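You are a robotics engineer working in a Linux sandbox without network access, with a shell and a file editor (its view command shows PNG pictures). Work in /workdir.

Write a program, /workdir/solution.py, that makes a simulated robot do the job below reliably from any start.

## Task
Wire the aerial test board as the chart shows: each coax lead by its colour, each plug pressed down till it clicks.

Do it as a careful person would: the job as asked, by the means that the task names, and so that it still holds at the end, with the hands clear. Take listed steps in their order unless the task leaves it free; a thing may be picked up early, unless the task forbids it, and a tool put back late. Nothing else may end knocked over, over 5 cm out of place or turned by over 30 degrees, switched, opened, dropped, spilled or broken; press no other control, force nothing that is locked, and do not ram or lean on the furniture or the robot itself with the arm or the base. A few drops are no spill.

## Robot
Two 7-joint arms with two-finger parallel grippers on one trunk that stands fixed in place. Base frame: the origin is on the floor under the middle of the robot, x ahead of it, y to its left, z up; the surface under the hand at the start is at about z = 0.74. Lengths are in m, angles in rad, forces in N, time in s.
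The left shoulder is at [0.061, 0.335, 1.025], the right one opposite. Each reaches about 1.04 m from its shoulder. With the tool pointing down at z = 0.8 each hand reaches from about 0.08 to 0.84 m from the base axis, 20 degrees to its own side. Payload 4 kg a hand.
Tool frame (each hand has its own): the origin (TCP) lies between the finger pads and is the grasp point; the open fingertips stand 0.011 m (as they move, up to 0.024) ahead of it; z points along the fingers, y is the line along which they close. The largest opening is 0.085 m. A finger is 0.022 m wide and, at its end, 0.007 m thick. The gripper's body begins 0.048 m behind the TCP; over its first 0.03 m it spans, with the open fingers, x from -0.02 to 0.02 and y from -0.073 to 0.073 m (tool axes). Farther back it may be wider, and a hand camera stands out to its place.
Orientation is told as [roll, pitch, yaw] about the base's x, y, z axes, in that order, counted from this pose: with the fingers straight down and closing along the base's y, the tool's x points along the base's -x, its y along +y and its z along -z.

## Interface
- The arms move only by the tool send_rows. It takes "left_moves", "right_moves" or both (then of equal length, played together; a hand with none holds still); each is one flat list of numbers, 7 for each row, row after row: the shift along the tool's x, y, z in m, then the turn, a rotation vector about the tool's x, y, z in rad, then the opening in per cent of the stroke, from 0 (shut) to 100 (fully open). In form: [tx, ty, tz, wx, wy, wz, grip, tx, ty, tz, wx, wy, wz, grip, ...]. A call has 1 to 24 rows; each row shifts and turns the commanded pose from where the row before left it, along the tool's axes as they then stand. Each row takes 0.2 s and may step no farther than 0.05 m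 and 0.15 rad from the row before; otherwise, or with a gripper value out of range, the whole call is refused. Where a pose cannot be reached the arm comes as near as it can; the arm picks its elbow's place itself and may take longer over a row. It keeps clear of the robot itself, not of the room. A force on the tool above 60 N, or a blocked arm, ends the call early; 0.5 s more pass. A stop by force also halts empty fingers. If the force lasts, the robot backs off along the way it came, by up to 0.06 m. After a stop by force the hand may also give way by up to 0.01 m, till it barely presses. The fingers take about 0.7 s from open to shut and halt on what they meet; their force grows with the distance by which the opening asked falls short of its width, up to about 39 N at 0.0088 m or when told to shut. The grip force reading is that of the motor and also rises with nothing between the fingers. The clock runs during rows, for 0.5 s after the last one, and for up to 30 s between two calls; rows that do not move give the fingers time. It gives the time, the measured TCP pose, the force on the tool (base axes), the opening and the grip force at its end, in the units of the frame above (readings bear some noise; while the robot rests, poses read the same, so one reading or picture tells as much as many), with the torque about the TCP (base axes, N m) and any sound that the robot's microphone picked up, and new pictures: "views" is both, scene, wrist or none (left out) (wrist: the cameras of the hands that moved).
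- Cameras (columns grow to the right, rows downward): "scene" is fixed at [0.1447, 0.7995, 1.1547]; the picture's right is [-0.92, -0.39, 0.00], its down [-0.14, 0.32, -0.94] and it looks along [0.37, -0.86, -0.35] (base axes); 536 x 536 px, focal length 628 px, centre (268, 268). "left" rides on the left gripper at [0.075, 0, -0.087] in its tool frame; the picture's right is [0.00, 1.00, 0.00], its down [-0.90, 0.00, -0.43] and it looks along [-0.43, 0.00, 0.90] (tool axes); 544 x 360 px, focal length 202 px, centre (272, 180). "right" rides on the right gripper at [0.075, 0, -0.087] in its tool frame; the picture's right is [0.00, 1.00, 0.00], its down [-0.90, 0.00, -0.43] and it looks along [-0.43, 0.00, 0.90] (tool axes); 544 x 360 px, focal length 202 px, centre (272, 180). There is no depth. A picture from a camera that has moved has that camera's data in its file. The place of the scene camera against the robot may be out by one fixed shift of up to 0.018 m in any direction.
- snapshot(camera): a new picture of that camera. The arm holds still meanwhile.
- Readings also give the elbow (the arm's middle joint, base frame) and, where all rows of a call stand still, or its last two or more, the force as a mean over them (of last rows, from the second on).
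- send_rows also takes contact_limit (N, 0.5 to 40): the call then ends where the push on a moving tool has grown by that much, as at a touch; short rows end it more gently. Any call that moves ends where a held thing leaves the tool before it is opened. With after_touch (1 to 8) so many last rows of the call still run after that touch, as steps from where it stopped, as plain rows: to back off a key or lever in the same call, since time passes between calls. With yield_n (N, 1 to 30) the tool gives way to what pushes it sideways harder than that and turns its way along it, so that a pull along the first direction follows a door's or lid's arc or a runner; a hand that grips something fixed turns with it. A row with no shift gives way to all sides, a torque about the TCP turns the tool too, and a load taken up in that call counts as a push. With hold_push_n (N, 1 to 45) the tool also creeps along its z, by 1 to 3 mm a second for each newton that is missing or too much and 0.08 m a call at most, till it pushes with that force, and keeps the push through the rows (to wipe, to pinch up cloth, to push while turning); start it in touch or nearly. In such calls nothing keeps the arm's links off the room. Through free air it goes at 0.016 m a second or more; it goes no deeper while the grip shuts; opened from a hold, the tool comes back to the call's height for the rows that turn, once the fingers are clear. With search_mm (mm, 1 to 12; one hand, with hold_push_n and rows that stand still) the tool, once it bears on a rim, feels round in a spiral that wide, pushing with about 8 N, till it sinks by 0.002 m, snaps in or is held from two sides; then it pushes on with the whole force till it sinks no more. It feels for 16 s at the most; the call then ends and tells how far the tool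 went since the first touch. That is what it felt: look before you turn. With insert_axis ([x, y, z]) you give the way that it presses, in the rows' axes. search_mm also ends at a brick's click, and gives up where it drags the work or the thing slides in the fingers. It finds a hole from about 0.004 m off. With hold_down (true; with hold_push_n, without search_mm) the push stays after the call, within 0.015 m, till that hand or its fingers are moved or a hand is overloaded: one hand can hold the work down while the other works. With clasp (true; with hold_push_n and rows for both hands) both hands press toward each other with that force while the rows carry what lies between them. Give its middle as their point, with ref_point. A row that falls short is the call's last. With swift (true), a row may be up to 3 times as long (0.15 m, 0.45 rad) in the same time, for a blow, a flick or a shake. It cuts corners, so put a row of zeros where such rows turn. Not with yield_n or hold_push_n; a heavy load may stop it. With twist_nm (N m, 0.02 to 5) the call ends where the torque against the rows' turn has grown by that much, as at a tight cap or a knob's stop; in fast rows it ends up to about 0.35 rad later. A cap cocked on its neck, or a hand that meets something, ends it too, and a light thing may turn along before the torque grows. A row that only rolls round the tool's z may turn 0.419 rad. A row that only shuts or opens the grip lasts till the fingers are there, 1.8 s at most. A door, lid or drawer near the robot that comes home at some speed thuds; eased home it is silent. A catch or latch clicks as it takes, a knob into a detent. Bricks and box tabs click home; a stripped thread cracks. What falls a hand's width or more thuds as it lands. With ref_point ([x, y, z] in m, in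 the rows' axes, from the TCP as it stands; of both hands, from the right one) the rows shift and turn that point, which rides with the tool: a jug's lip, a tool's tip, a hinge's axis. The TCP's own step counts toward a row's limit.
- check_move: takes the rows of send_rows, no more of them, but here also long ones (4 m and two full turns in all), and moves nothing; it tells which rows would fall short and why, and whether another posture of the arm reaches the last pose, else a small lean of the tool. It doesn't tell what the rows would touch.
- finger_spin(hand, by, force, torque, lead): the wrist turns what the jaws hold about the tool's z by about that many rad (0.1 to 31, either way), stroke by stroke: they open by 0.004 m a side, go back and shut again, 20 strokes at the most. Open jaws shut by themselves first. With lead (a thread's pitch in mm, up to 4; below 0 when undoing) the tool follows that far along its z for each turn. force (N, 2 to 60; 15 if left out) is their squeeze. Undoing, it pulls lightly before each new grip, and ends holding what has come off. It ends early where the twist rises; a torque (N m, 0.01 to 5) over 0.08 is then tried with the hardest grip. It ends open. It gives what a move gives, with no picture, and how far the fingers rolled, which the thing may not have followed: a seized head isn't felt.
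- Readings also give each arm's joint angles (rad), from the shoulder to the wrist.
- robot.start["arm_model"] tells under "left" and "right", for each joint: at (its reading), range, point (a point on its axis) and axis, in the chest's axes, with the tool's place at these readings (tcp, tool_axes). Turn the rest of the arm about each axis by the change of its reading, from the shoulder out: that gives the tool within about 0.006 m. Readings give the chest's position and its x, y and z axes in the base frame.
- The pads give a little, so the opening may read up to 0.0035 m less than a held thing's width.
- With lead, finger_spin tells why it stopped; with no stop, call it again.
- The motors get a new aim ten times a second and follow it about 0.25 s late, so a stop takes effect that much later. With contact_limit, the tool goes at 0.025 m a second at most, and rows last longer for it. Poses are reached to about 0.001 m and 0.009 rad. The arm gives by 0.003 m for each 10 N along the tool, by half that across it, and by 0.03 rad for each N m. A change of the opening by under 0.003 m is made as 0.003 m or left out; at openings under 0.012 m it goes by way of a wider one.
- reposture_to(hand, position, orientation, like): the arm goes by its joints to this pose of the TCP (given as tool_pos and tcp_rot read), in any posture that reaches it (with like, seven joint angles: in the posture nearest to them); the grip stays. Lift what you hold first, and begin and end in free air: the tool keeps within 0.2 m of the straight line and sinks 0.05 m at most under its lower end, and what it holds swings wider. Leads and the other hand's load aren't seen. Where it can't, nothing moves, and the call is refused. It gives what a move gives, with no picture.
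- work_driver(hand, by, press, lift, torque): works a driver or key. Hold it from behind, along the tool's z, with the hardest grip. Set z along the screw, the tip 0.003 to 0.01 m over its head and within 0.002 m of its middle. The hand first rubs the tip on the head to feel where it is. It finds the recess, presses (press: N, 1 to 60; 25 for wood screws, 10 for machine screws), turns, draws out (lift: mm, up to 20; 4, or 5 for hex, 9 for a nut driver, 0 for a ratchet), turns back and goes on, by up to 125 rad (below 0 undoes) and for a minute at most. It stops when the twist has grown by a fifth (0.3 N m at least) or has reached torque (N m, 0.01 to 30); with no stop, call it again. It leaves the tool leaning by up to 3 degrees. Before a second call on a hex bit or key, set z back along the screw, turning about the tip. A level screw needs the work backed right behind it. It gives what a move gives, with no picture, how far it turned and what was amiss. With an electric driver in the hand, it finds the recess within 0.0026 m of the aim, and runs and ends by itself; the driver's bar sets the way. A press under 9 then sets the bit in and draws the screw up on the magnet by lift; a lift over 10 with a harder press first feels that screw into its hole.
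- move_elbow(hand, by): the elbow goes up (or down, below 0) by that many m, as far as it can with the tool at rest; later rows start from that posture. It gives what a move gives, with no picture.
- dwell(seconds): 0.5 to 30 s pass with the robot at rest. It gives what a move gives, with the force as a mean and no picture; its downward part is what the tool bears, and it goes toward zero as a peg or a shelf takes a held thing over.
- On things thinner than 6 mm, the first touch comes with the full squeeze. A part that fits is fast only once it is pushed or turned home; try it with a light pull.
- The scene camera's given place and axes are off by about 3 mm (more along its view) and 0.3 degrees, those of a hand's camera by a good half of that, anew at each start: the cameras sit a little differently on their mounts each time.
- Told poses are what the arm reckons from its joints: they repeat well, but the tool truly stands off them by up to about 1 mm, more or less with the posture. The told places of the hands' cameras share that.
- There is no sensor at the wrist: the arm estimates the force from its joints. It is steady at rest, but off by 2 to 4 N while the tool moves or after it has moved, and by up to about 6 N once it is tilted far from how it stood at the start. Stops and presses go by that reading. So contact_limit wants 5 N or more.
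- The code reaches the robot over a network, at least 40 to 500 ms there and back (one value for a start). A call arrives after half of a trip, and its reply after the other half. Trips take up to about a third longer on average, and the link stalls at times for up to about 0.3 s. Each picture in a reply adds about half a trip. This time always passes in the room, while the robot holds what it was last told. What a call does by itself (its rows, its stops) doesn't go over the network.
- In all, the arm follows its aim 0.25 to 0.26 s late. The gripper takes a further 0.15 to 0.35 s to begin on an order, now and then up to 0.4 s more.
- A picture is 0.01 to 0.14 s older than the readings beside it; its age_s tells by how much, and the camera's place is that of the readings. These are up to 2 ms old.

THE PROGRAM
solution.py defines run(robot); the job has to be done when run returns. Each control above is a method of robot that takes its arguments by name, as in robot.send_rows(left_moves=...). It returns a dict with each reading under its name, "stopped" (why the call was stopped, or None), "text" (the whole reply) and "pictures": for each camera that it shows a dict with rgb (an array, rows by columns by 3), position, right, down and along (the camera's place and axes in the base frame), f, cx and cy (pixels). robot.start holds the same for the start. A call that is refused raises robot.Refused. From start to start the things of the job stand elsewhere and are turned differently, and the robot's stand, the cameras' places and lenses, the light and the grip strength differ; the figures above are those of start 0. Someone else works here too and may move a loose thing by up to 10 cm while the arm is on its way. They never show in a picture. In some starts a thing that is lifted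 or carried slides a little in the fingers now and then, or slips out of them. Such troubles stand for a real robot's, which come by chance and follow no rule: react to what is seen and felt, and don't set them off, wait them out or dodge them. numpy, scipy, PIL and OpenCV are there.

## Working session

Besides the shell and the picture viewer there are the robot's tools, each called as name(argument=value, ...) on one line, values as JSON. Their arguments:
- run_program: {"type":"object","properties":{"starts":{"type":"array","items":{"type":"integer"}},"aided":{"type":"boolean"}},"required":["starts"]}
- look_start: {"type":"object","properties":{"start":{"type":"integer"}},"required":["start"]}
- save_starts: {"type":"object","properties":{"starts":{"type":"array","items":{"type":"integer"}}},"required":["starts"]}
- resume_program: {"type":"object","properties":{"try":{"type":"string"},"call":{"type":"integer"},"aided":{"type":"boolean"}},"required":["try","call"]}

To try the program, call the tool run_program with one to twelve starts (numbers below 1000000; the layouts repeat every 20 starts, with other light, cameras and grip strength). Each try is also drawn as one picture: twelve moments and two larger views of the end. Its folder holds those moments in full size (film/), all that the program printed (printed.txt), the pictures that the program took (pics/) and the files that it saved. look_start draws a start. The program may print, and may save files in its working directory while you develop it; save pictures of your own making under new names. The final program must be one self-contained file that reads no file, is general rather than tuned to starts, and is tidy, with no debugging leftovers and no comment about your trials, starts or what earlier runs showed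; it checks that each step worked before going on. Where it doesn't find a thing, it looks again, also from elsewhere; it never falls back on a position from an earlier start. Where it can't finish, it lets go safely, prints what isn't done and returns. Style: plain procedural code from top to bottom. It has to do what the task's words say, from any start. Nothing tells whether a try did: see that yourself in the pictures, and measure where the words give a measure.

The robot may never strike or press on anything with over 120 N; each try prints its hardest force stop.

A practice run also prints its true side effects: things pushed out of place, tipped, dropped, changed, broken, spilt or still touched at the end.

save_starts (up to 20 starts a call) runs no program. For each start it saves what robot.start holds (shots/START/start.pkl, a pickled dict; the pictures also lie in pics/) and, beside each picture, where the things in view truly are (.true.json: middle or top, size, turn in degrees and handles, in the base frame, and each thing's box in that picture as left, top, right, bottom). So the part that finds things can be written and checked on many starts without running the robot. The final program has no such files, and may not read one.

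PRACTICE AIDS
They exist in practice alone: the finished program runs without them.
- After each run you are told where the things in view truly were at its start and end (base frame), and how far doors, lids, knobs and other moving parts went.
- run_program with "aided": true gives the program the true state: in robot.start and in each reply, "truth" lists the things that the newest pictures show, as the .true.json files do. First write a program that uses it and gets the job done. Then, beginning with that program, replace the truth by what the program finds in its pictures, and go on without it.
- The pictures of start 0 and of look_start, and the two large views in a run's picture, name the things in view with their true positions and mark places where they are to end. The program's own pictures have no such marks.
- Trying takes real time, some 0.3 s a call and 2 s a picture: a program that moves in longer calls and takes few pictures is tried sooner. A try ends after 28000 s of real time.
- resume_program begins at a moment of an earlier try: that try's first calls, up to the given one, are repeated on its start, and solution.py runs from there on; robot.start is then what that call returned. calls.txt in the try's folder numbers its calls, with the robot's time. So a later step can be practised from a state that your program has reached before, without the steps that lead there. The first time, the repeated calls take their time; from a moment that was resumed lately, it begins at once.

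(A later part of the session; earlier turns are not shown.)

```bash
cd /workdir && cat src/b_see.py
```

```text
# ---------------------------------------------------------------- pictures

def ramp(value, low, high):
    return np.clip((value - low) / (high - low), 0, 1)


def develop(picture):
    """A hand's picture, white-balanced on the table and split into hue, saturation and brightness."""
    rgb = picture["rgb"].astype(np.float32) / 255
    height, width = rgb.shape[:2]
    clear = np.ones((height, width), np.uint8)
    outline = np.array(FINGER_OUTLINE, np.int32)
    cv2.fillPoly(clear, [outline], 0)
    cv2.fillPoly(clear, [outline * [-1, 1] + [width, 0]], 0)
    lit = rgb[(rgb.max(2) > 0.2) & (rgb.max(2) < 0.9) & (clear > 0)]
    tints, cast = lit / lit.mean(1, keepdims=True), np.float32(TABLE_TINT)
    for reach in (0.13, 0.08, 0.06):
        grey = np.linalg.norm(tints - cast, axis=1) < reach
        if grey.sum() > 2000:
            cast = np.median(tints[grey], 0)
    rgb = np.where(rgb > 0.98, (rgb / cast).max(2, keepdims=True), rgb / cast)
    hue, saturation, brightness = cv2.split(cv2.cvtColor(cv2.GaussianBlur(rgb, (0, 0), 0.5), cv2.COLOR_RGB2HSV))
    hue -= (hue < 75) * 14.5 * (brightness - 0.65)  # the camera makes bright warm colours yellower
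    axes = np.stack([picture["right"], picture["down"], picture["along"]], 1)
    return SimpleNamespace(hue=hue, saturation=saturation, brightness=brightness, grey=rgb.mean(2),
                           clear=clear.astype(np.float32), eye=np.array(picture["position"]), axes=axes,
                           f=picture["f"], centre=np.array([picture["cx"], picture["cy"]]) - 0.5)


def remounted(view, mount):
    """The view with its camera shifted and turned by the six numbers of a mounting error."""
    place = {"eye": view.eye + view.axes @ mount[:3], "axes": view.axes @ Rotation.from_rotvec(mount[3:]).as_matrix()}
    return SimpleNamespace(**{**vars(view), **place})


def project(view, points):
    local = (points - view.eye) @ view.axes
    return view.centre + view.f * local[..., :2] / np.maximum(local[..., 2:], 1e-3)


def rays(view, pixels):
    flat = (pixels - view.centre) / view.f
    return unit(np.concatenate([flat, np.ones_like(flat[..., :1])], -1) @ view.axes.T)


def at_height(view, pixels, height):
    way = rays(view, pixels)
    return view.eye + way * (height - view.eye[2]) / np.minimum(way[..., 2:], -1e-3)


def sample(image, view, points):
    """The image's values where the points appear in it, and zero outside."""
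    column, row = np.moveaxis(np.rint(np.clip(project(view, points), -1, 1e4)).astype(int), -1, 0)
    return np.pad(image, 1)[np.minimum(row + 1, image.shape[0] + 1), np.minimum(column + 1, image.shape[1] + 1)]


def lead_mask(view, colour):
    """How surely each pixel has a lead's colour, from 0 to 1.  A glare with the colour on both sides counts as that colour."""
    low, high = HUES[colour]
    hue = (view.hue - (low + high) / 2 + 180) % 360 - 180
    strength = view.saturation * (1 + ramp(view.brightness, 0.85, 0.95))
    mask = ramp((high - low) / 2 - np.abs(hue), -1.5, 1.5) * ramp(strength, 0.15, 0.4) * ramp(view.brightness, 0.05, 0.1)
    bridged = cv2.morphologyEx(mask, cv2.MORPH_CLOSE, np.ones((13, 13), np.uint8))
    return np.where((view.brightness > 0.97) & (view.saturation < 0.2), bridged, mask)


def surface_masks(view):
    """The pixels that may belong to each of the surfaces that the board and the chart are known by."""
    warm = (view.hue > 15) & (view.hue < 46)
    return {"orange": warm & (view.saturation > 0.6), "wood": warm & (view.saturation > 0.22) & (view.saturation < 0.7),
            "azure": (view.hue > 190) & (view.hue < 220) & (view.saturation > 0.3), "plain": view.saturation < 0.25}


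def patch_points(patch, step):
    """A grid over a patch given as (colour, from, to, from, to, ...)."""
    first, second = (np.linspace(low, high, 2 + int((high - low) / step)) for low, high in (patch[1:3], patch[3:5]))
    return [grid.ravel() for grid in np.meshgrid(first, second)]


def match_stand(views, pattern, middle, reach):
    """The stand (x, y, yaw) within reach of the middle at which a pattern of (colour, points)
    agrees best with the views, and that agreement, 1 at the most."""
    masks = [surface_masks(view) for view in views]
    best, steps = np.array(middle, float), np.array([0.012, 0.012, 0.09])
    for spans in (np.array(reach), steps * 2.01, steps * 0.67):
        xs, ys, yaws = (best[k] + steps[k] * np.arange(-(spans[k] // steps[k]), spans[k] // steps[k] + 1) for k in range(3))
        shifts = np.stack([grid.ravel() for grid in np.meshgrid(xs, ys, [0.0])], -1)
        scores = np.zeros((len(yaws), len(shifts)))
        for row, yaw in zip(scores, yaws):
            for colour, points in pattern:
                where = to_base((0, 0, yaw), points) + shifts[:, None]
                seen = sum(sample(view.clear, view, where).mean(1) for view in views)
                agree = sum(sample(view.clear * mask[colour], view, where).mean(1) for view, mask in zip(views, masks))
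                row += np.log(agree / np.maximum(seen, 0.5) + 0.05) * (1 if colour in ("orange", "azure") else 0.4)
        row, column = np.unravel_index(scores.argmax(), scores.shape)
        best, steps = np.array([*shifts[column, :2], yaws[row]]), steps / 3
    weight = sum(1 if colour in ("orange", "azure") else 0.4 for colour, _ in pattern)
    return best, np.exp(scores.max() / weight) - 0.05


def match_board(views):
    pattern = []
    for patch in BOARD_PATCHES:
        u, v = patch_points(patch, 0.025)
        pattern.append((patch[0], np.stack([u, v, np.full_like(u, patch[5])], -1)))
    return match_stand(views, pattern, (0.45, 0.0, 0.0), (0.2, 0.3, 0.4))


def match_chart(views, middle, reach):
    pattern = [(patch[0], on_sheet(*patch_points(patch, 0.02))) for patch in CHART_PATCHES]
    return match_stand(views, pattern, middle, reach)


def socket_pixel(view, top):
    """Where the dark disc in a bright ring that tops a socket appears, near the given point; or None."""
    step, half, slack = 0.00025, 26, 32
    line = np.arange(-half - slack, half + slack + 1) * step
    grid = top + np.stack(np.meshgrid(line, line, [0.0]), -1)[:, :, 0]
    if sample(view.clear, view, grid[slack:-slack, slack:-slack]).min() == 0:
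        return None
    pixels = project(view, grid).astype(np.float32)
    radius = np.hypot(*np.meshgrid(line[slack:-slack], line[slack:-slack])).astype(np.float32)
    patch = cv2.remap(view.grey, pixels[..., 0], pixels[..., 1], cv2.INTER_CUBIC)
    fit = np.nan_to_num(cv2.matchTemplate(patch, ramp(radius, 0.0042, 0.0052), cv2.TM_CCOEFF_NORMED,
                                          mask=np.float32(radius < 0.0062)), posinf=0)
    row, column = np.unravel_index(fit.argmax(), fit.shape)
    return pixels[row + half, column + half] if fit.max() > 0.8 else None


def fit_board(board, views):
    """Refine the board's stand and both cameras' mounting errors on the sockets in (hand, view) pairs.

    Returns the stand, the errors and how many sightings of each hand agree with them."""
    guess = np.r_[board, np.zeros(12)]
    for _ in range(2):
        sightings = []
        for hand, view in views:
            first = 3 + 6 * HANDS.index(hand)
            for place in SOCKETS.values():
                pixel = socket_pixel(remounted(view, guess[first:first + 6]), to_base(guess[:3], place))
                if pixel is not None:
                    sightings.append((first, view, place, pixel))

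        def misses(x):
            gaps = [project(remounted(view, x[first:first + 6]), to_base(x[:3], place)) - pixel
                    for first, view, place, pixel in sightings]
            return np.concatenate(gaps + [0.4 * x[3:] / np.tile([0.002] * 3 + [0.003] * 3, 2)])

        guess = least_squares(misses, guess, loss="cauchy", f_scale=0.7, x_scale=0.001).x
    close = np.hypot(*misses(guess)[:-12].reshape(-1, 2).T) < 1.2
    counts = [sum(ok and seen[0] == first for ok, seen in zip(close, sightings)) for first in (3, 9)]
    return guess[:3], dict(zip(HANDS, guess[3:].reshape(2, 6))), dict(zip(HANDS, counts))


def read_wiring(view, chart):
    """The two sockets that the chart marks in each colour, or None where it is not plain to read."""
    names, colours = list(SOCKETS), list(HUES) * 2
    u, v, _ = np.array(list(SOCKETS.values())).T
    dots = np.stack([0.094 + 0.83 * u, 1.08 * v], -1)
    disc = np.array([(0, 0), (1, 0), (-1, 0), (0, 1), (0, -1), (0.7, 0.7), (0.7, -0.7), (-0.7, 0.7), (-0.7, -0.7)]) * 0.003
    masks = [lead_mask(view, colour) * view.clear for colour in colours]
    best, wiring = 0.6, None
    slips = np.linspace(-0.008, 0.008, 9)
    for slip in np.stack(np.meshgrid(slips, slips, [0, -0.03, 0.03]), -1).reshape(-1, 3):
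        points = to_base(chart + slip, on_sheet(*np.moveaxis(dots[:, None] + disc, -1, 0)))
        shares = np.array([sample(mask, view, points).mean(1) for mask in masks])
        rows, columns = linear_sum_assignment(-shares)
        if shares[rows, columns].min() > best:
            best = shares[rows, columns].min()
            wiring = {colour: sorted(names[columns[row]] for row in rows if colours[row] == colour) for colour in HUES}
    return wiring


def plug_cover(middle, axis, eye, ways, blur, swell):
    """How far the coloured part of a plug, blurred and swollen by so much, covers each ray from the eye: 0 to 1."""
    offset = middle - eye
    cos = ways @ axis
    sin = np.sqrt(np.maximum(1 - cos ** 2, 1e-4))
    beside = np.abs(np.cross(ways, axis) @ offset) / sin
    back = PLUG_MIDDLE - ((ways @ offset) * cos - offset @ axis) / sin ** 2
    start, end, radius = np.array(PLUG_PARTS).T[..., None]
    bulge = np.abs(cos) * np.sqrt(np.maximum(radius ** 2 - beside ** 2, 0))
    outside = np.maximum(beside - radius, np.maximum(start - back, back - end) * sin - bulge)
    outside = np.maximum(outside[1:].min(0), np.where(cos < 0, -outside[0], -1))
    return 0.5 - 0.5 * np.tanh((outside - swell) / blur)


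def plug_axis(yaw, dip):
    return np.cos(dip) * heading(yaw) - np.sin(dip) * UP


def resting_height(dip):
    """The height of a plug's middle when it touches the table."""
    return TABLE + max((PLUG_MIDDLE - end) * np.sin(dip) + part[2] * abs(np.cos(dip)) for part in PLUG_PARTS[:2] for end in part[:2])


def plug_window(view, mask, middle):
    """The rays near a plug's middle that the fingers leave clear, the mask's values there and a pixel's size."""
    size = np.linalg.norm(middle - view.eye) / view.f
    span = np.arange(-int(0.045 / size), int(0.045 / size) + 1)
    pixels = np.stack(np.meshgrid(span, span), -1).reshape(-1, 2) + np.rint(project(view, middle)).astype(int)
    pixels = pixels[np.all((pixels >= 0) & (pixels < mask.shape[::-1]), 1)]
    ways = rays(view, pixels)
    keep = (np.linalg.norm(np.cross(ways, middle - view.eye), axis=1) < 0.03) & (view.clear[pixels[:, 1], pixels[:, 0]] > 0)
    return ways[keep], mask[pixels[keep, 1], pixels[keep, 0]], size


def overlap(cover, near, mask):
    """The share that a plug's cover and the mask near it have in common."""
    return (cover * mask).sum() / (np.maximum(cover, mask * np.minimum(1, 2 * near)).sum() + 1e-6)


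def plug_place(view, colour, middle, axis, sideways):
    """Where a plug is seen that has slid along its axis from where it is expected, or so far sideways; and its score there.

    The shoulder makes half of the score, since it catches the light when the barrel is in the shade."""
    ways, mask, size = plug_window(view, lead_mask(view, colour), middle)
    across = unit(np.cross(axis, middle - view.eye))

    def score(place):
        layers = np.array([plug_cover(place, axis, view.eye, ways, blur, 0.2 * size) for blur in (0.55 * size, 0.004)] + [mask])
        shoulder = np.linalg.norm(np.cross(ways, place - SHOULDER * axis - view.eye), axis=1) < 0.0085
        return (overlap(*layers) + overlap(*layers[:, shoulder])) / 2

    for shifts, asides in ((np.linspace(-0.014, 0.014, 15), np.arange(-sideways, sideways + 0.001, 0.002)),
                           (np.linspace(-0.002, 0.002, 9), np.linspace(-0.001, 0.001, 3))):
        middle = max([middle + shift * axis + aside * across for shift, aside in product(shifts, asides)], key=score)
    return middle, score(middle)


def plug_shift(view, colour, middle, axis):
    """How far toward its tip a plug stands from where it is expected, and its score there."""
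    place, score = plug_place(view, colour, middle, axis, 0.004)
    return (place - middle) @ axis, score


def fit_plug(views, masks, middle, starts):
    """Fit a plug to the masks near a point, trying each (yaw, dip) in starts.  Returns it, or None.

    The plug has a middle, an axis that points to its tip, and a score: its overlap with the masks."""
    windows = [(view.eye, *plug_window(view, mask, middle)) for view, mask in zip(views, masks)]
    if min(len(window[1]) for window in windows) < 50:
        return None

    def covers(x, blur):
        return [plug_cover(x[:3], plug_axis(*x[3:5]), eye, ways, max(blur, 0.55 * size), swell * size)
                for (eye, ways, _, size), swell in zip(windows, x[5:])]

    def misses(x, blur):
        sunk = max(0, resting_height(x[4]) - x[2])
        return np.concatenate([cover - window[2] for cover, window in zip(covers(x, blur), windows)]
                              + [[sunk * 10000], (x[5:] - 0.2) * (30 if blur else 3)])

    scale = [0.001] * 3 + [0.05] * 2 + [0.5] * len(views)
    rough = [least_squares(misses, np.r_[middle, start, [0.2] * len(views)], args=(0.002,), x_scale=scale, max_nfev=12)
             for start in starts]
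    fine = [least_squares(misses, fit.x, args=(0,), x_scale=scale, max_nfev=15)
            for fit in sorted(rough, key=lambda fit: fit.cost)[:2]]
    x = min(fine, key=lambda fit: fit.cost).x
    score = min(overlap(cover, near, window[2]) for cover, near, window in zip(covers(x, 0), covers(x, 0.004), windows))
    ends = x[:3] + np.outer([0.02, 0, -0.02], plug_axis(*x[3:5]))
    if min(sample(view.clear, view, ends).min() for view in views) == 0 or np.abs(x[5:]).max() > 1.5:
        return None
    if x[2] < TABLE + PLUG_RADIUS + 0.0015 and abs(x[4]) < 0.12:
        x[2], x[4] = TABLE + PLUG_RADIUS, 0
    return SimpleNamespace(middle=x[:3], axis=plug_axis(*x[3:5]), score=score, socket=None)


def over_board(job, view, pixels):
    """Which of the pixels show the board or lie in front of it."""
    over = np.zeros(len(pixels), bool)
    for u0, u1, v0, v1, top in BOXES.values():
        for height in (0, top / 2, top):
            u, v, _ = from_base(job.board, at_height(view, pixels, TABLE + height)).T
            over |= (u > u0 - 0.003) & (u < u1 + 0.003) & (v > v0 - 0.003) & (v < v1 + 0.003)
    return over


def bench_mask(job, view, colour):
    """The lead's mask without the chart, the pale colours of the board and the floor, and what lies beyond the bench."""
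    mask = lead_mask(view, colour) * view.clear
    pixels = np.stack([columns, rows], -1)
    u, v, _ = from_base(job.board, at_height(view, pixels, TABLE + 0.02)).T
    away = (u < FRONT_EDGE - 0.08) | (u > BACK_WALL) | (v < RIGHT_WALL) | (v > LEFT_EDGE)
    if colour in ("yellow", "blue"):
        away |= (over_board(job, view, pixels) | (u < FRONT_EDGE + 0.02)) & (view.saturation[rows, columns] < 0.45)
    for height in (0.03, 0.07, 0.11, 0.16, 0.22):
        x, y, z = from_base(job.chart, at_height(view, pixels, TABLE + height)).T
        away |= (x > z * np.tan(CHART_LEAN)) & (np.abs(y) < CHART_HALF_WIDTH - 0.015) & (view.eye[2] > TABLE + height)
    mask[rows[away], columns[away]] = 0
    return mask


def thickness(mask):
    """Each pixel's distance from the edge of the mask, with glints filled in."""
    solid = cv2.morphologyEx(np.uint8(mask > 0.5), cv2.MORPH_CLOSE, np.ones((2, 2), np.uint8))
    return cv2.distanceTransform(solid, cv2.DIST_L2, 5)


def find_plugs(job, views, colour):
    """The loose plugs of a colour that both views show, the clearest first."""
    masks = [bench_mask(job, view, colour) for view in views]
    depths = [thickness(mask) for mask in masks]
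    rows, columns = np.nonzero(depths[0] >= 2)
    pixels = np.stack([columns, rows], -1)
    points = np.concatenate([at_height(views[0], pixels, TABLE + height) for height in np.arange(PLUG_RADIUS, 0.1, 0.004)])
    radii = np.array([sample(depth, view, points) * ((points - view.eye) @ view.axes[:, 2]) / view.f
                      for view, depth in zip(views, depths)])
    likely = (radii.min(0) > 0.005) & (radii.max(0) < 0.0115)
    standing = [seated_middle(job, name) for name in job.seated & set(job.wiring[colour])]
    for middle in standing:
        likely &= np.linalg.norm(points - middle, axis=1) > 0.02
    points, merit = points[likely], (radii.min(0) - 0.03 * points[:, 2])[likely]
    plugs = []
    for _ in range(8):
        if len(points) == 0:
            break
        near = np.linalg.norm(points - points[merit.argmax()], axis=1) < 0.016
        level = near & (np.abs(points[:, 2] - points[merit.argmax(), 2]) < 0.001)
        middle = points[level].mean(0)
        yaw = bearing(np.linalg.svd(points[level] - middle, full_matrices=False)[2][0])
        plug = fit_plug(views, masks, middle, [(yaw + quarter * np.pi / 2, 0) for quarter in range(4)] + [(yaw, 0.8), (yaw + np.pi, 0.8)])
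        if (plug and plug.score > 0.6 and all(np.linalg.norm(plug.middle - other.middle) > 0.012 for other in plugs)
                and all(np.linalg.norm(plug.middle - other) > 0.035 for other in standing)):
            plugs.append(plug)
            near |= np.linalg.norm(np.cross(unit(points - views[0].eye), plug.middle - views[0].eye), axis=1) < 0.012
        points, merit = points[~near], merit[~near]
    plugs.sort(key=lambda plug: -plug.score)
    return [plug for plug in plugs[:2 - len(standing)] if plug.score > plugs[0].score - 0.1]


def table_clutter(job, view, colour):
    """Points of a lead that lie on the table, as rows of x, y and the lead's thickness there."""
    depth = thickness(bench_mask(job, view, colour))
    rows, columns = np.nonzero(depth)
    pixels = np.stack([columns, rows], -1)
    points = at_height(view, pixels, TABLE + 0.005)
    widest = cv2.dilate(depth, np.ones((9, 9), np.uint8))[rows, columns]
    points[:, 2] = 2 * widest * ((points - view.eye) @ view.axes[:, 2]) / view.f
    return points[~over_board(job, view, pixels)]
```

```bash
cd /workdir && cat src/c_arm.py
```

```text
# ---------------------------------------------------------------- the arms and the room around them

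def arm_model(start, hand):
    """An arm as three links that stand in line when all its joints read zero."""
    model = start["arm_model"][hand]
    points = np.vstack([model["point"], model["tcp"]]) + start["chest position"]
    axes = unit(np.vstack([model["axis"], model["tool_axes"]]))
    for joint in reversed(range(7)):
        undo = turned(axes[joint], -model["at"][joint])
        points[joint + 1:] = points[joint] + (points[joint + 1:] - points[joint]) @ undo.T
        axes[joint + 1:] = axes[joint + 1:] @ undo.T
    upper, fore, last = np.diff(points[1::2, 2])
    return SimpleNamespace(shoulder=np.r_[points[0, :2], points[1, 2]], upper=upper, fore=fore, last=last,
                           signs=np.rint(axes[:7, 1] + axes[:7, 2]), limits=np.array(model["range"]),
                           tool=Rotation.from_matrix(axes[7:].T).as_matrix())


def arm_places(arm, postures):
    """Elbows, wrists, tool positions and tool axes for an array of postures."""
    angles = postures * arm.signs
    upper = Rotation.from_euler("ZYZ", angles[:, :3]).as_matrix()
    fore = upper @ turned(LEFT, angles[:, 3])
    axes = fore @ Rotation.from_euler("ZYZ", angles[:, 4:]).as_matrix() @ arm.tool
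    elbows = arm.shoulder + arm.upper * upper[..., 2]
    wrists = elbows + arm.fore * fore[..., 2]
    return elbows, wrists, wrists + arm.last * axes[..., 2], axes


def ball_joint_angles(turns):
    """Both sets of angles about z, y and z that make up each of the rotation matrices."""
    angles = np.stack([np.arctan2(turns[:, 1, 2], turns[:, 0, 2]), np.arccos(np.clip(turns[:, 2, 2], -1, 1)),
                       np.arctan2(turns[:, 2, 1], -turns[:, 2, 0])], 1)
    return angles, angles * [1, -1, 1] + [np.pi, 0, np.pi]


def arm_postures(arm, pose):
    """Postures that give a pose, whatever the joint limits, with the elbow at steps round its circle."""
    span = pose[0] - arm.last * pose[1][:, 2] - arm.shoulder
    cos = (span @ span - arm.upper ** 2 - arm.fore ** 2) / (2 * arm.upper * arm.fore)
    bend = np.arccos(np.clip(cos, -1, 1))
    lead = np.arctan2(arm.fore * np.sin(bend), arm.upper + arm.fore * np.cos(bend))
    along = unit(span)
    outward = turned(along, np.linspace(-1.9, 1.9, 39)) @ unit(UP - along * along[2])
    x, z = np.sin(lead) * along - np.cos(lead) * outward, np.cos(lead) * along + np.sin(lead) * outward
    upper = np.stack([x, np.cross(z, x), z], -1)
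    wrist = (upper @ turned(LEFT, bend)).transpose(0, 2, 1) @ pose[1] @ arm.tool.T
    return wrap(arm.signs * np.vstack([np.c_[first, np.full(len(first), bend), last]
                                       for first in ball_joint_angles(upper) for last in ball_joint_angles(wrist)]))


def finger_balls(gap):
    """The pads at an opening, as balls in the tool frame."""
    return np.array([(end * x, side * (gap / 2 + radius), z, radius) for end in (1, -1) for side in (1, -1)
                     for x, z, radius in ((0.0075, 0.0203, 0.0035), (0.006, 0.011, 0.005), (0.004, -0.002, 0.0075))])


def carried(balls, positions, axes):
    """Balls of the tool frame in the base frame, for one pose or an array of them."""
    centres = positions[..., None, :] + balls[:, :3] @ np.swapaxes(axes, -1, -2)
    return np.concatenate([centres, np.broadcast_to(balls[:, 3:], centres[..., :1].shape)], -1)


def link_balls(arm, postures):
    elbows, wrists = arm_places(arm, postures)[:2]
    centres = np.concatenate([np.linspace(elbows, arm.shoulder, 5, axis=1)[:, :2], np.linspace(elbows, wrists, 5, axis=1)[:, 1:4]], 1)
    return np.concatenate([centres, np.full(centres[..., :1].shape, 0.06)], -1)


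def arm_balls(arm, postures):
    """The whole arm with its open hand, for an array of postures."""
    hand = np.vstack([HAND_BALLS, finger_balls(STROKE), [(0, side * 0.055, -0.03, 0.02) for side in (1, -1)]])
    return np.concatenate([link_balls(arm, postures), carried(hand, *arm_places(arm, postures)[2:])], 1)


def ball_gaps(balls, others):
    """For each ball, the distance to the nearest of the others."""
    gaps = (cdist(balls[..., :3].reshape(-1, 3), others[:, :3]) - others[:, 3]).min(1, initial=1.0)
    return gaps.reshape(balls.shape[:-1]) - balls[..., 3]


def clearance(job, hand, balls):
    """For each set of balls, the least distance from anything solid; the other arm is at its rest."""
    u, v, z = np.moveaxis(from_base(job.board, balls[..., :3]), -1, 0)
    gaps = [z, BACK_WALL - u, v - RIGHT_WALL, np.maximum(LEFT_EDGE - v, z - 0.3)]
    for u0, u1, v0, v1, top in BOXES.values():
        gaps.append(np.sqrt((u - u.clip(u0, u1)) ** 2 + (v - v.clip(v0, v1)) ** 2 + (z - top).clip(0) ** 2))
    x, y, _ = np.moveaxis(from_base(job.chart, balls[..., :3]), -1, 0)
    gaps.append(np.max([z * np.sin(CHART_LEAN) - x * np.cos(CHART_LEAN), np.abs(y) - CHART_HALF_WIDTH,
                        z - CHART_LENGTH * np.cos(CHART_LEAN)], 0))
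    standing = [(*(socket_top(job, name) + height * UP), PLUG_RADIUS) for name in job.seated for height in (0.006, 0.02, 0.034)]
    others = np.vstack([TRUNK_BALLS, job.idle["left" if hand == "right" else "right"]] + standing)
    return np.minimum(np.min(gaps, 0) - balls[..., 3], ball_gaps(balls, others)).min(-1)


def arch(first, last, height, spread):
    """Balls along the arch that a cord stands in between two points, wider where its place is less sure."""
    angle = np.linspace(0, np.pi, 15)[:, None]
    return np.c_[first + (last - first) * (1 - np.cos(angle)) / 2 + height * np.sin(angle) * UP, 0.003 + spread * np.sin(angle)]


def wired_ends(job):
    """For each lead with both plugs in, the two points at which the cord leaves them."""
    return [[socket_top(job, name) + 0.04 * UP for name in ends] for ends in job.wiring.values() if job.seated.issuperset(ends)]


def cord_clearance(job, balls, loose=False):
    """For each set of balls, the least distance from the cords of wired leads and, if asked, of half-wired ones."""
    arches = [np.zeros((0, 4))] + [arch(*ends, 0.105, 0.017) for ends in wired_ends(job)]
    for colour, ends in job.wiring.items():
        if loose and len(job.seated.intersection(ends)) == 1 and job.hints[colour]:
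            anchor = socket_top(job, *job.seated.intersection(ends))
            arches.append(arch(anchor + 0.04 * UP, job.hints[colour][0] + 0.03 * UP, 0.11, 0.03))
    return ball_gaps(balls, np.vstack(arches)).min(-1)


def crossing_cost(job, track):
    """What it costs to take a plug along a track that passes through the arch of a wired lead."""
    chords = np.vstack([np.linspace(*ends, 15)[:, :2] for ends in wired_ends(job)] + [(9, 9)])
    return 6 * ramp(cdist(track[:, :2], chords).min(), 0.035, 0.01)


def free_postures(job, hand, stance):
    """The postures for a stance that keep off the joint limits and the room, and what each costs."""
    arm = job.arms[hand]
    postures = arm_postures(arm, pose_of(stance))
    slack = np.minimum(postures - arm.limits[:, 0], arm.limits[:, 1] - postures).min(1)
    postures, slack = postures[slack > 0.1], slack[slack > 0.1]
    if len(postures) == 0:
        return postures, slack
    gaps = clearance(job, hand, link_balls(arm, postures))
    costs = ramp(slack, 0.45, 0.1) ** 2 + ramp(gaps, 0.12, 0.03) ** 2 + ramp(np.abs(postures[:, [1, 5]]), 0.35, 0).sum(1) ** 2
    return postures[gaps > 0.03], costs[gaps > 0.03]


def route_postures(job, hand, stances, unbroken):
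    """The cheapest run of postures through the stances, with no leap in it; or None.

    If unbroken, the arm is at the first stance already; else it has yet to travel there."""
    layers, parents = [joints(job, hand)[None]], []
    totals = np.zeros(1)
    for stance in stances:
        postures, costs = free_postures(job, hand, stance)
        if len(postures) == 0:
            return None
        leaps = cdist(postures, layers[-1], "chebyshev")
        if parents or unbroken:
            sums = totals + cdist(postures, layers[-1], "sqeuclidean") * 4 + np.where(leaps > 0.6, np.inf, 0)
        else:
            sums = totals + 2 * leaps ** 2
        totals = sums.min(1) + 0.3 * costs
        if np.isinf(totals.min()):
            return None
        layers.append(postures)
        parents.append(sums.argmin(1))
    index, run = totals.argmin(), []
    for postures, parent in zip(layers[::-1], parents[::-1]):
        run.append(postures[index])
        index = parent[index]
    return np.array(run[::-1])


# ---------------------------------------------------------------- moving

def joints(job, hand):
    return np.array(job.reply[hand + "_joint angles"])


def measured_pose(job, hand):
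    return np.array(job.reply[hand + "_tool_pos"]), tool_axes(*job.reply[hand + "_tcp_rot"])


def listen(job, reply):
    """Count the clicks of plugs that go home and the pops of plugs that come out."""
    sounds = " ".join(line for line in reply["text"].splitlines() if line.startswith("heard"))
    job.clicks += sounds.count("snap")
    job.pops += sounds.count("pop")


def take_note(job, hand, reply, aim):
    """Keep a call's reply and the pose that the hand is now commanded to."""
    job.reply = reply
    job.aims[hand] = measured_pose(job, hand) if reply["stopped"] else aim
    listen(job, reply)


def move(job, hand, stance, gap, still=0, step=0.025, **options):
    """Go a short, straight way with the fingers asked to this gap, then stand for some rows."""
    (position, axes), aim = job.aims[hand], pose_of(stance)
    shift, spin = aim[0] - position, turn_between(axes, aim[1])
    count = 1 + int(max(np.linalg.norm(shift) / step, np.linalg.norm(spin) / 0.12))
    rows = []
    for _ in range(count):
        rows.append([*(axes.T @ shift / count), *(spin / count), 100 * gap / STROKE])
        axes = axes @ Rotation.from_rotvec(spin / count).as_matrix()
    rows += [[0] * 6 + [100 * gap / STROKE]] * still
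    for first in range(0, len(rows), 24):
        moves = {hand + "_moves": np.ravel(rows[first:first + 24]).tolist()}
        take_note(job, hand, job.robot.send_rows(**moves, **options), aim)
        if job.reply["stopped"]:
            return False
    return True


def set_fingers(job, hand, gap, rows=3):
    moves = {hand + "_moves": [0, 0, 0, 0, 0, 0, 100 * gap / STROKE] * rows}
    take_note(job, hand, job.robot.send_rows(**moves), job.aims[hand])
    return job.reply[hand + "_finger_gap"]


def swing(job, hand, pose, posture):
    """Go to a pose by the joints.  Returns whether the robot found a way there."""
    try:
        reply = job.robot.reposture_to(hand=hand, position=pose[0].tolist(), orientation=tool_angles(pose[1]).tolist(),
                                       like=posture.tolist())
    except job.robot.Refused:
        return False
    take_note(job, hand, reply, pose)
    if reply["stopped"]:
        raise RuntimeError(f"the {hand} arm was stopped: {reply['stopped']}")
    return True


def joint_line(start, end, step):
    return np.linspace(start, end, 2 + int(np.abs(end - start).max() / step))


def way_flaws(job, hand, way):
    """How much nearer than it should an empty hand comes to solid things, and to cords, on a way by the joints."""
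    arm = job.arms[hand]
    line = np.vstack([joint_line(first, last, 0.05) for first, last in zip(way, way[1:])])
    balls, (elbows, _, positions, _) = arm_balls(arm, line), arm_places(arm, line)
    own = np.linalg.norm(np.linspace(arm.shoulder, elbows, 5) - positions, axis=2).min(0) - 0.15
    own = np.minimum(own, CEILING - positions[:, 2])
    from_ends = cdist(positions, positions[[0, -1]])
    return [max(0, (np.minimum(0.035, (gaps[[0, -1]] - 0.005 + 0.1 * from_ends).min(1)) - gaps).max())
            for gaps in (np.minimum(clearance(job, hand, balls), own), cord_clearance(job, balls, True))]


def free_way(job, hand, posture, attempt):
    """Postures that lead an empty hand to the given one, round whatever is in the way.  Later attempts take other ways."""
    arm, start, dice = job.arms[hand], joints(job, hand), np.random.default_rng(attempt)
    ways = [np.array([start, posture])] * (attempt < 2)
    for spread in np.linspace(0.1 + 0.1 * attempt, 0.9, 500):
        way = np.linspace(start, posture, dice.integers(3, 5))
        way[1:-1] += dice.normal(0, spread, 7) + dice.normal(0, spread / 2, way[1:-1].shape)
        way[1:-1] = way[1:-1].clip(arm.limits[:, 0] + 0.15, arm.limits[:, 1] - 0.15)
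        ways.append(way)
    best, least = None, np.inf
    for way in sorted(ways, key=lambda way: np.abs(np.diff(way, axis=0)).max(1).sum() + 0.3 * len(way)):
        solid, cords = way_flaws(job, hand, way)
        if solid < 0.01 and 3 * solid + cords < least:
            best, least = way, 3 * solid + cords
        if least == 0:
            break
    return best


def travel(job, hand, stance, posture):
    """Take an empty hand to a stance.  If the robot refuses a swing, try shorter ones and other ways."""
    for attempt in range(5):
        way = free_way(job, hand, posture, attempt)
        if way is not None:
            stops = np.vstack([joint_line(first, last, 0.5 if attempt else 1.1)[1:] for first, last in zip(way, way[1:])])
            poses = list(zip(*arm_places(job.arms[hand], stops)[2:]))[:-1] + [pose_of(stance)]
            if all(swing(job, hand, pose, stop) for pose, stop in zip(poses, stops)):
                return
    raise RuntimeError(f"the {hand} arm has no free way")


def go_to(job, hand, stance):
    postures, costs = free_postures(job, hand, stance)
    if len(postures) == 0:
        raise RuntimeError(f"the {hand} arm does not reach")
    leaps = np.abs(postures - joints(job, hand))
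    travel(job, hand, stance, postures[(leaps.max(1) + 0.2 * leaps.sum(1) + 1.5 * costs).argmin()])


def follow(job, hand, corners):
    """Carry the hand from the first corner, where it is, along the others, in as few swings as keep near them.

    Where there is no swing, the hand goes on in rows."""
    arm, stances = job.arms[hand], route(corners)
    postures = route_postures(job, hand, stances, True)
    marks = np.array([(0, 0, 0.02, 0), (0.08, 0, -0.1, 0), (0, 0.07, -0.07, 0)])
    track = np.array([carried(marks, *pose_of(stance)).ravel() for stance in route(corners, 0.006)])

    def keeps_near(posture):
        places = arm_places(arm, joint_line(joints(job, hand), posture, 0.05))[2:]
        strays = cdist(carried(marks, *places).reshape(len(places[0]), -1), track).min(1)
        return strays.max() < 0.035 and np.abs(posture - joints(job, hand)).max() < 1.2

    index = 0
    while index < len(stances) - 1:
        index += 1
        while index < len(stances) - 1 and postures is not None and keeps_near(postures[index + 1]):
            index += 1
        if postures is None or not swing(job, hand, pose_of(stances[index]), postures[index]):
            if not move(job, hand, stances[index], 0):
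                raise RuntimeError(f"the {hand} arm cannot follow the way")


def rest(job, hand):
    """Bring a hand up to its own side, out of the other's way."""
    if np.linalg.norm(measured_pose(job, hand)[0] - REST[hand][:3]) > 0.01:
        go_to(job, hand, REST[hand])
    job.idle[hand] = arm_balls(job.arms[hand], joints(job, hand)[None])[0]


def take_turn(job, hand):
    rest(job, "left" if hand == "right" else "right")


def snapshot(job, hand):
    reply = job.robot.snapshot(camera=hand)
    listen(job, reply)
    return remounted(develop(reply["pictures"][hand]), job.mounts[hand])


def look(job, hand, eye, pitch=0.0, yaw=0.0):
    """A view from this place of the camera, or from above it where the hand has no room there."""
    take_turn(job, hand)
    for rise in (0, 0.03, 0.06, 0.1, 0.15):
        axes = tool_axes(0, pitch, yaw)
        stance = np.r_[eye + rise * UP - axes @ CAMERA, pitch, yaw]
        balls = carried(np.vstack([HAND_BALLS, finger_balls(STROKE)]), stance[:3], axes)
        if clearance(job, hand, balls) > 0.03 and cord_clearance(job, balls, True) > 0.03:
            break
    else:
        raise RuntimeError(f"the {hand} hand has no room to look")
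    go_to(job, hand, stance)
    return snapshot(job, hand)
```

```bash
cd /workdir && sed -n 1,370p src/d_job.py
```

```text
# ---------------------------------------------------------------- finding the board, the chart and the plugs

def side_of(point):
    return "left" if point[1] > 0 else "right"


def find_board(job):
    """Find the board, then measure it and the cameras' mounts on its sockets.  Returns the views taken."""
    views = [(hand, develop(job.robot.start["pictures"][hand])) for hand in HANDS]
    board, score = match_board([view for _, view in views])
    for eye in ((0.4, 0.05, 1.15), (0.4, -0.15, 1.15), (0.4, 0.25, 1.15)):
        if score < 0.55:
            hand = side_of(eye)
            views.append((hand, look(job, hand, np.array(eye))))
            board, score = match_board([views[-1][1]])
    if score < 0.55:
        raise RuntimeError("the board was not found")
    job.board, job.chart = board, np.r_[to_base(board, (0.2, 0, 0))[:2], board[2]]
    for hand in HANDS:
        for turn in (0, 1, -1, 0.5, -0.5):
            yaw = board[2] + 0.85 * turn
            views.append((hand, look(job, hand, to_base(board, (0.05, 0, 0.26)) - 0.03 * heading(yaw), 0, yaw)))
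            if turn not in (0, 1):
                job.board, mounts, counts = fit_board(board, views)
                if counts[hand] >= 18:
                    break
        if counts[hand] < 8:
            raise RuntimeError("the sockets were not found")
    job.mounts = mounts
    return [remounted(view, mounts[hand]) for hand, view in views]


def read_chart(job):
    """Find where the chart stands and which sockets each lead joins."""
    middle = to_base(job.board, (0.25, 0, 0))
    for u, v, height in ((0.02, 0, 0.29), (0, -0.08, 0.33), (0, 0.08, 0.33), (0.05, 0, 0.26), (-0.06, 0, 0.3)):
        view = look(job, "right", to_base(job.board, (u, v, height)), -0.88, job.board[2])
        chart, score = match_chart([view], (*middle[:2], job.board[2]), (0.12, 0.25, 0.4))
        wiring = read_wiring(view, chart) if score > 0.5 else None
        if wiring:
            job.chart = chart
            job.wiring = wiring
            return
    raise RuntimeError("the chart could not be read")


def plug_spots(job, views, colour):
    """Places on the table where the views show something as thick as a plug in this colour, the plainest first."""
    points = np.vstack([table_clutter(job, view, colour)[::3] for view in views])
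    points, spots = points[(points[:, 2] > 0.011) & (points[:, 2] < 0.022), :2], []
    while len(points) > 4 and len(spots) < 2:
        near = cdist(points[::1 + len(points) // 200], points) < 0.06
        near = near[near.sum(1).argmax()]
        spots.append(np.r_[points[near].mean(0), TABLE])
        points = points[~near]
    return spots


def survey(job, colour, tries):
    """Look for a lead's loose plugs, first where they are thought to be.  Returns them and what lies on the table there."""
    bench = [to_base(job.board, (u, v, 0)) for u, v in ((0, 0.35), (0, -0.33), (-0.08, 0), (0.1, 0), (0.15, 0.4), (0.15, -0.35),
                                                       (-0.15, 0.3), (-0.15, -0.3))]
    spots, visited = job.hints[colour] + bench, []
    while spots and len(visited) < tries:
        spot = spots.pop(0)
        if any(np.linalg.norm(spot - other) < 0.04 for other in visited):
            continue
        visited.append(spot)
        u, v, _ = from_base(job.board, spot)
        middle = to_base(job.board, (max(u - 0.035, -0.13), np.clip(v, RIGHT_WALL + 0.19, LEFT_EDGE - 0.1), 0.26))
        try:
            views = [look(job, side_of(middle), middle + aside * LEFT) for aside in (0.07, -0.07)]
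        except RuntimeError:
            continue
        plugs = find_plugs(job, views, colour)
        near = [plug for plug in plugs if np.linalg.norm((plug.middle - spot)[:2]) < 0.1]
        if near:
            return near, {other: table_clutter(job, views[1], other) for other in HUES}
        spots = [np.r_[plug.middle[:2], TABLE] for plug in plugs] + plug_spots(job, views, colour)[:1] + spots
    return [], {}


# ---------------------------------------------------------------- planning

def without(job, name):
    """The job as it stands with this socket empty."""
    return SimpleNamespace(**{**vars(job), "seated": job.seated - {name}})


def holding(lean, tip, dip, yaw):
    """The stance that puts a held plug's tip at a point, dipped by an angle and pointing against the yaw."""
    axis = plug_axis(yaw + np.pi, dip)
    corner = tip - GRIP_BACK * axis + GRIP_DEPTH * plug_axis(yaw + np.pi, dip + np.pi / 2)
    return np.r_[corner - tool_axes(0, lean - dip, yaw) @ FINGER_CORNER, lean - dip, yaw]


def grasp_yaws(plug):
    """The yaws at which the fingers can close on a plug."""
    yaws = [bearing(-plug.axis)]
    if -plug.axis[2] > np.sin(STEEP):
        yaws += [yaw for yaw in YAWS if abs(plug.axis @ heading(yaw + np.pi / 2)) < 0.3]
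    return yaws


def grasp_stance(plug, lean, yaw, away=0.0):
    """The stance that grips a plug, or the one so far back on the way to it."""
    dip = np.arctan2(-plug.axis[2], -plug.axis @ heading(yaw))
    tip = plug.middle + PLUG_MIDDLE * plug_axis(yaw + np.pi, dip) + away * plug_axis(yaw + np.pi, (dip - np.pi) / 2)
    return holding(lean, tip, dip, yaw)


def over_socket(job, name, lean, yaw, height):
    return holding(lean, socket_top(job, name) + height * UP, np.pi / 2, yaw)


def stance_cost(job, hand, stance, gap):
    """How tight a stance is for the hand and the arm; infinite where it cannot be taken."""
    body, fingers = carried(HAND_BALLS, *pose_of(stance)), carried(finger_balls(gap), *pose_of(stance))
    room = clearance(job, hand, body)
    if room < 0.003 or clearance(job, hand, fingers) < 0.0003:
        return np.inf
    costs = free_postures(job, hand, stance)[1]
    pressed = max(0, -cord_clearance(job, np.vstack([body, fingers])))
    return 2 * ramp(room, 0.025, 0.003) + 200 * pressed + costs.min(initial=np.inf) + ramp(len(costs), 16, 0)


def finger_room(plug, yaw, colour, clutter):
    """How far the table is free of leads beside the place where a plug is gripped."""
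    room, grip = 1.0, plug.middle - (GRIP_BACK - PLUG_MIDDLE) * plug.axis
    for other, points in clutter.items():
        along, beside = np.abs((points - grip) @ heading(yaw)), np.abs((points - grip) @ heading(yaw + np.pi / 2))
        room = beside[(along < 0.011) & (beside > (0.013 if other == colour else 0.008))].min(initial=room)
    return room if grip[2] < TABLE + 0.03 else 1.0


def seat_costs(job, hand, lean, name):
    """What it costs to come to a socket with each of the yaws."""
    seats = [over_socket(job, name, lean, yaw, -PIN_LENGTH - 0.002) for yaw in YAWS]
    return np.array([stance_cost(job, hand, seat, 0.03) + stance_cost(job, hand, drawn_back(seat, 0.06), 0.03) / 2 for seat in seats])


def drawn_back(stance, distance):
    return shifted(stance, -distance * pose_of(stance)[1][:, 2])


def cord_costs(bearings):
    """What it costs, by yaw and bearing, that the cord has to leave the socket past the hand."""
    return 3 * ramp(-np.cos(np.subtract.outer(YAWS, bearings)), 0, 1)


def round_anchor(anchor, start, end, sense, radius):
    """A way from one point to another round a socket, within a radius of it, and the angle that it sweeps."""
    sweep = sense * ((sense * (bearing(end - anchor) - bearing(start - anchor))) % (2 * np.pi))
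    shares = np.linspace(0, 1, 3 + int(abs(sweep) / 0.8))[:-1]
    radii = np.interp(shares, (0, 1), [np.linalg.norm((point - anchor)[:2]) for point in (start, end)]).clip(0, radius)
    return np.array([anchor + reach * heading(bearing(start - anchor) + share * sweep) for share, reach in zip(shares, radii)]), sweep


def resting_plug(foot, way, side, radius, twist):
    """How a second plug comes to rest when set down this way from a socket, with the cord bent to a side of the hand."""
    return SimpleNamespace(middle=np.r_[(foot + radius * heading(way - 0.15 * side))[:2], resting_height(0.35)],
                           axis=plug_axis(way + twist * side, 0.35))


def landing_costs(job, colour, first, second, clutter):
    """What it costs to set the second plug down and to fetch it, by the side of the cord's bend and the bearing from the first socket."""
    foot, target = np.r_[socket_top(job, first)[:2], TABLE], socket_top(job, second)
    others = np.vstack([points for other, points in clutter.items() if other != colour] + [(9, 9, 0)])
    thick = np.vstack([others[others[:, 2] > 0.01], (9, 9, 0)])
    later = SimpleNamespace(**{**vars(job), "seated": job.seated | {first}})
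    seats = {(hand, lean): seat_costs(later, hand, lean, second) + cord_costs(bearing(foot - target)) for hand in HANDS for lean in LEANS}
    costs = np.full((2, len(BEARINGS)), np.inf)
    for index, way in enumerate(BEARINGS):
        place = foot + np.outer(np.linspace(RESTING_RADII[1], LANDING_RADIUS, 12), heading(way))
        u, v, _ = from_base(job.board, place).T
        edge = min((u - FRONT_EDGE).min(), (LEFT_EDGE - v).min())
        plate = np.maximum(BOXES["plate"][0] - u, np.abs(v) - BOXES["plate"][3]).min()
        if edge < 0.025 or plate < -0.01 or clearance(job, "left", np.c_[place + 0.05 * UP, np.zeros(len(place))][3:]) < 0.049:
            continue
        tracks = [np.linspace(foot, place[0], 12)[3:]] + [round_anchor(foot, place[0], target, sense, 1)[0] for sense in (1, -1)]
        crossings = [crossing_cost(job, np.linspace(track[:-1], track[1:], 8).reshape(-1, 3)) for track in tracks]
        cost = (2 * ramp(edge, 0.08, 0.025) + 4 * ramp(plate, 0.05, -0.01) + ramp(cdist(place[:, :2], others[:, :2]).min(), 0.04, 0)
                + crossings[0] / 3 + min(crossings[1:]) + sum(3 * ramp(np.linalg.norm(place[-1] - tried), 0.15, 0.03) for tried in job.landed[colour]))
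        for row, side in zip(costs, (-1, 1)):
            fetches = []
            for radius, twist in zip(RESTING_RADII, (0.75, 0.95, 0.5)):
                plug = resting_plug(foot, way, side, radius, twist)
                yaw = grasp_yaws(plug)[0]
                fetches.append(4 * ramp(cdist([plug.middle[:2]], thick[:, :2]).min(), 0.045, 0.015) + min(
                    stance_cost(later, hand, grasp_stance(plug, lean, yaw), 0.03) + (seat + 0.5 * np.abs(wrap(YAWS - yaw))).min()
                    + 5 * (hand != side_of(plug.middle)) + 2 * ramp(abs(yaw), 1.7, 2.6) for (hand, lean), seat in seats.items()))
            row[index] = cost + np.clip(fetches, 0, 20).mean()
    return costs


def carry_corners(job, plan):
    """The way of a held plug from just over where it lay to just over its goal."""
    grasp, goal = grasp_stance(plan.plug, plan.lean, plan.side), plan.goal
    lifted, arrived = shifted(grasp, 0.04 * UP), shifted(goal, 0.05 * UP)
    if plan.landing is not None:
        raised = np.r_[plan.plug.middle[:2], TABLE + HANG_HEIGHT + 0.07, plan.tilt, plan.side]
        hanging = plan.landing - HANG_AHEAD * heading(goal[4]) - HANG_ASIDE * heading(goal[4] + plan.bend) + HANG_HEIGHT * UP
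        hanging = np.r_[hanging, plan.tilt, goal[4]]
        low = np.r_[plan.landing + 0.11 * heading(bearing(goal[:3] - plan.landing)) + 0.15 * UP, plan.tilt, goal[4]]
        return [lifted, raised, shifted(hanging, 0.07 * UP), shifted(hanging, -0.03 * UP), low, arrived]
    before = shifted(drawn_back(goal, 0.05), 0.025 * UP)
    points = round_anchor(socket_top(job, plan.anchor), plan.start, before[:3], plan.sense, 0.12 if plan.tilt else 0.09)[0]
    yaws = np.linspace(plan.side, goal[4], len(points) + 1)
    return [lifted, *(np.r_[point[:2], TABLE + 0.16, plan.tilt, yaw] for point, yaw in zip(points, yaws)), before, shifted(goal, 0.03 * UP)]


def socket_goals(job, colour, clutter, chance):
    """The ways to end a carry on a socket's rim: each a hand, its lean and its stance, with a cost.

    For a first plug there is also a cost for each of the bearings at which the second may be set down."""
    goals = []
    for socket, other in (job.wiring[colour], job.wiring[colour][::-1]):
        if socket in job.seated:
            continue
        if other in job.seated:
            cords, landings = cord_costs(bearing(socket_top(job, other) - socket_top(job, socket))), [None] * len(YAWS)
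        else:
            cords, landings = 0, cord_costs(BEARINGS)[:, None] + landing_costs(job, colour, socket, other, clutter) + [chance() for _ in BEARINGS]
        goals += [dict(cost=cost, hand=hand, lean=lean, goal=over_socket(job, socket, lean, yaw, 0), socket=socket, anchor=other,
                       landing=None, landings=row)
                  for hand in HANDS for lean in LEANS
                  for yaw, cost, row in zip(YAWS, seat_costs(job, hand, lean, socket) + cords, landings) if np.isfinite(cost)]
    return goals


def table_goals(job, colour, clutter, chance):
    """The ways to end a carry on the table, at places where a plug is easy to take."""
    others = np.vstack([points[:, :2] for other, points in clutter.items() if other != colour] + [(9, 9)]
                       + [spot[:2] for other in HUES if other != colour and unwired(job, other) for spot in job.hints[other][:1]])
    side = np.sign(sum(SOCKETS[name][1] for name in job.wiring[colour]) + 0.1)
    goals = []
    for u in (-0.09, -0.04, 0.01):
        for v in (0.29, 0.37, 0.45, -0.29, -0.37, -0.45):
            tip = to_base(job.board, (u, v, PLUG_RADIUS))
            cost = (stance_cost(job, side_of(tip), holding(LEANS[0], tip, 0, 0), 0.03) + (v * side < 0) + chance()
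                    + 2 * ramp(cdist([tip[:2] + (0.03, 0), tip[:2] + (0.12, 0)], others).min(), 0.08, 0.02))
            goals += [dict(cost=cost + abs(lean - SLIGHT_LEANS[1]), hand=hand, lean=lean, goal=holding(lean, tip, 0, 0), socket=None, anchor=None,
                           landing=np.r_[(tip + 0.17 * AHEAD)[:2], TABLE], landings=None)
                      for hand in HANDS for lean in np.r_[LEANS, SLIGHT_LEANS] if np.isfinite(cost)]
    return goals


def cord_bend(job, colour, plug, plugs, yaw, clutter):
    """The way, counted from the hand's yaw, in which the hairpin bend of the cord will lead from the upright plug."""
    if plug.socket:
        return job.bends.get(colour, yaw + np.pi / 2) - yaw
    points = np.array([other.middle for other in plugs]) if len(plugs) > 1 else clutter[colour]
    along, beside = (points - plug.middle) @ heading(yaw), (points - plug.middle) @ heading(yaw + np.pi / 2)
    return np.copysign(np.pi / 2, np.sign(beside[(np.abs(beside) > 0.012) & (np.hypot(along - 0.04, beside) < 0.14)]).sum())


def grasp_options(job, colour, plugs, clutter, hand, lean):
    """The ways for a hand to take one of the plugs: each a plug, the hand's yaw and its opening, with a cost."""
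    options = []
    for plug in plugs:
        for yaw in grasp_yaws(plug):
            room = finger_room(plug, yaw, colour, clutter)
            gap = np.clip(2 * (room - 0.009), 0.023, 0.032)
            cost = (stance_cost(job, hand, grasp_stance(plug, lean, yaw), gap)
                    + stance_cost(job, hand, grasp_stance(plug, lean, yaw, HOVER), gap) / 2 + 4 * ramp(room, 0.024, 0.014) + 4 * ramp(room, 0.014, 0.01) + 5 * (1 - plug.score)
                    + 2 * abs(plug.axis[2]) + 5 * abs(plug.axis @ heading(yaw + np.pi / 2)))
            if np.isfinite(cost):
                options.append(dict(cost=cost, plug=plug, side=yaw, gap=gap, bend=cord_bend(job, colour, plug, plugs, yaw, clutter)))
    return options


def first_plan(job, plan):
    """Finish the plan for a first plug.  The second only stays where it is set down if the cord bends that way."""
    plan.goal = np.r_[plan.goal[:4], plan.side + wrap(plan.goal[4] - plan.side)]
    if plan.landings is not None:
        side = np.copysign(1, np.sin(plan.bend))
        costs = plan.landings[int(side > 0)] + 10 * ramp(np.abs(wrap(BEARINGS - plan.goal[4] - plan.bend + 0.45 * side)), 0.15, 1.6)
        plan.landing = np.r_[socket_top(job, plan.socket)[:2], TABLE] + LANDING_RADIUS * heading(BEARINGS[costs.argmin()])
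        plan.cost += costs.min()


def second_plan(job, plan):
    """Finish the plan for a second plug.  The hand turns so that the cord never has to pass behind it."""
    anchor, target = socket_top(job, plan.anchor), socket_top(job, plan.socket)
    before = drawn_back(plan.goal, 0.05)[:3]
    sweep = round_anchor(anchor, plan.start, before, plan.sense, 1)[1] + wrap(bearing(target - anchor) - bearing(before - anchor))
    swivel = wrap(bearing(anchor - target) - plan.goal[4]) - wrap(bearing(anchor - plan.start) - plan.side)
    plan.goal = np.r_[plan.goal[:4], plan.side + sweep - swivel]
    stances = route(carry_corners(job, plan)[:-1])
    pressed = -cord_clearance(job, np.array([carried(HAND_BALLS, *pose_of(stance)) for stance in stances[::2]]))
    plan.cost += 0.15 * abs(sweep + swivel) + crossing_cost(job, stances) + 60 * pressed.clip(0).mean()


def all_plans(job, colour, plugs, goals, clutter, chance):
    """Every pair of a grasp and a goal, the cheapest first."""
    grasps = {key: grasp_options(job, colour, plugs, clutter, *key) for key in {(goal["hand"], goal["lean"]) for goal in goals}}
    plans = []
    for goal in goals:
        anchored = goal["anchor"] in job.seated
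        for grasp, sense in product(grasps[goal["hand"], goal["lean"]], (1, -1) if anchored else (0,)):
            plan = SimpleNamespace(**{**grasp, **goal, "cost": grasp["cost"] + goal["cost"]}, start=grasp["plug"].middle, sense=sense, tilt=0)
            (second_plan if anchored else first_plan)(job, plan)
            plan.cost += 0.5 * abs(plan.goal[4] - plan.side) + chance()
            plans.append(plan)
    return sorted((plan for plan in plans if np.isfinite(plan.cost)), key=lambda plan: plan.cost)


def high_over(plan):
    """The stance from which the hand comes down on its plug, clear of the cords."""
    return shifted(grasp_stance(plan.plug, plan.lean, plan.side, HOVER), 0.08 * UP)


def plan_postures(job, plan):
    """The postures in which the arm carries a plan through in one sweep, or None."""
    corners = carry_corners(job, plan)
    if clearance(job, plan.hand, np.array([carried(HAND_BALLS, *pose_of(stance)) for stance in route(corners)])).min() < 0.015:
        return None
    approach = [high_over(plan)] + [grasp_stance(plan.plug, plan.lean, plan.side, away) for away in (HOVER, 0)]
    return route_postures(job, plan.hand, route(approach + corners + [shifted(plan.goal, -0.01 * UP)], 0.04), False)


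def choose_plan(job, colour, plugs, goals, clutter, chance):
    """The cheapest plan that an arm can carry through, with the hand upright on the way or else tilted; or None."""
    for plan, tilt in product(all_plans(job, colour, plugs, goals, clutter, chance)[:100], (0, -0.4)):
        plan.tilt = tilt
        postures = plan_postures(job, plan)
        if postures is not None:
            plan.posture = postures[0]
            return plan
    return None


# ---------------------------------------------------------------- handling

def holds_plug(job, hand):
    return abs(job.reply[hand + "_finger_gap"] - 2 * PLUG_RADIUS) < 0.0015


def check_grip(job, hand):
    if not holds_plug(job, hand):
        raise RuntimeError("the plug slipped out of the fingers")


def aimed_stance(job, hand):
    return np.r_[job.aims[hand][0], tool_angles(job.aims[hand][1])[1:]]


def let_go(job, hand, gap):
    """Open a little, draw back along the fingers and upward, then open wide."""
    set_fingers(job, hand, gap, 5)
    back = drawn_back(aimed_stance(job, hand), 0.045)
    move(job, hand, back, gap, step=0.015)
    move(job, hand, shifted(drawn_back(back, 0.04), 0.06 * UP), gap)
    set_fingers(job, hand, STROKE)


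def sight_plug(job, colour, plan):
    """Measure the chosen plug again from close by, from both sides of it."""
    hover, views = grasp_stance(plan.plug, plan.lean, plan.side, HOVER), []
    for aside in (0.04, -0.04):
        stance = shifted(hover, aside * heading(plan.side + np.pi / 2))
        if clearance(job, plan.hand, carried(np.vstack([HAND_BALLS, finger_balls(STROKE)]), *pose_of(stance))) < 0.008:
            stance = hover
        move(job, plan.hand, stance, STROKE)
        views.append(snapshot(job, plan.hand))
    axis = plan.plug.axis
    plug = fit_plug(views, [bench_mask(job, view, colour) for view in views], plan.plug.middle,
                    [(bearing(axis), -np.arcsin(axis[2]))])
    if not plug or plug.score < 0.6 or np.linalg.norm(plug.middle - plan.plug.middle) > 0.012 or plug.axis @ axis < 0.9:
        raise RuntimeError("the plug no longer lies where it was seen")
```

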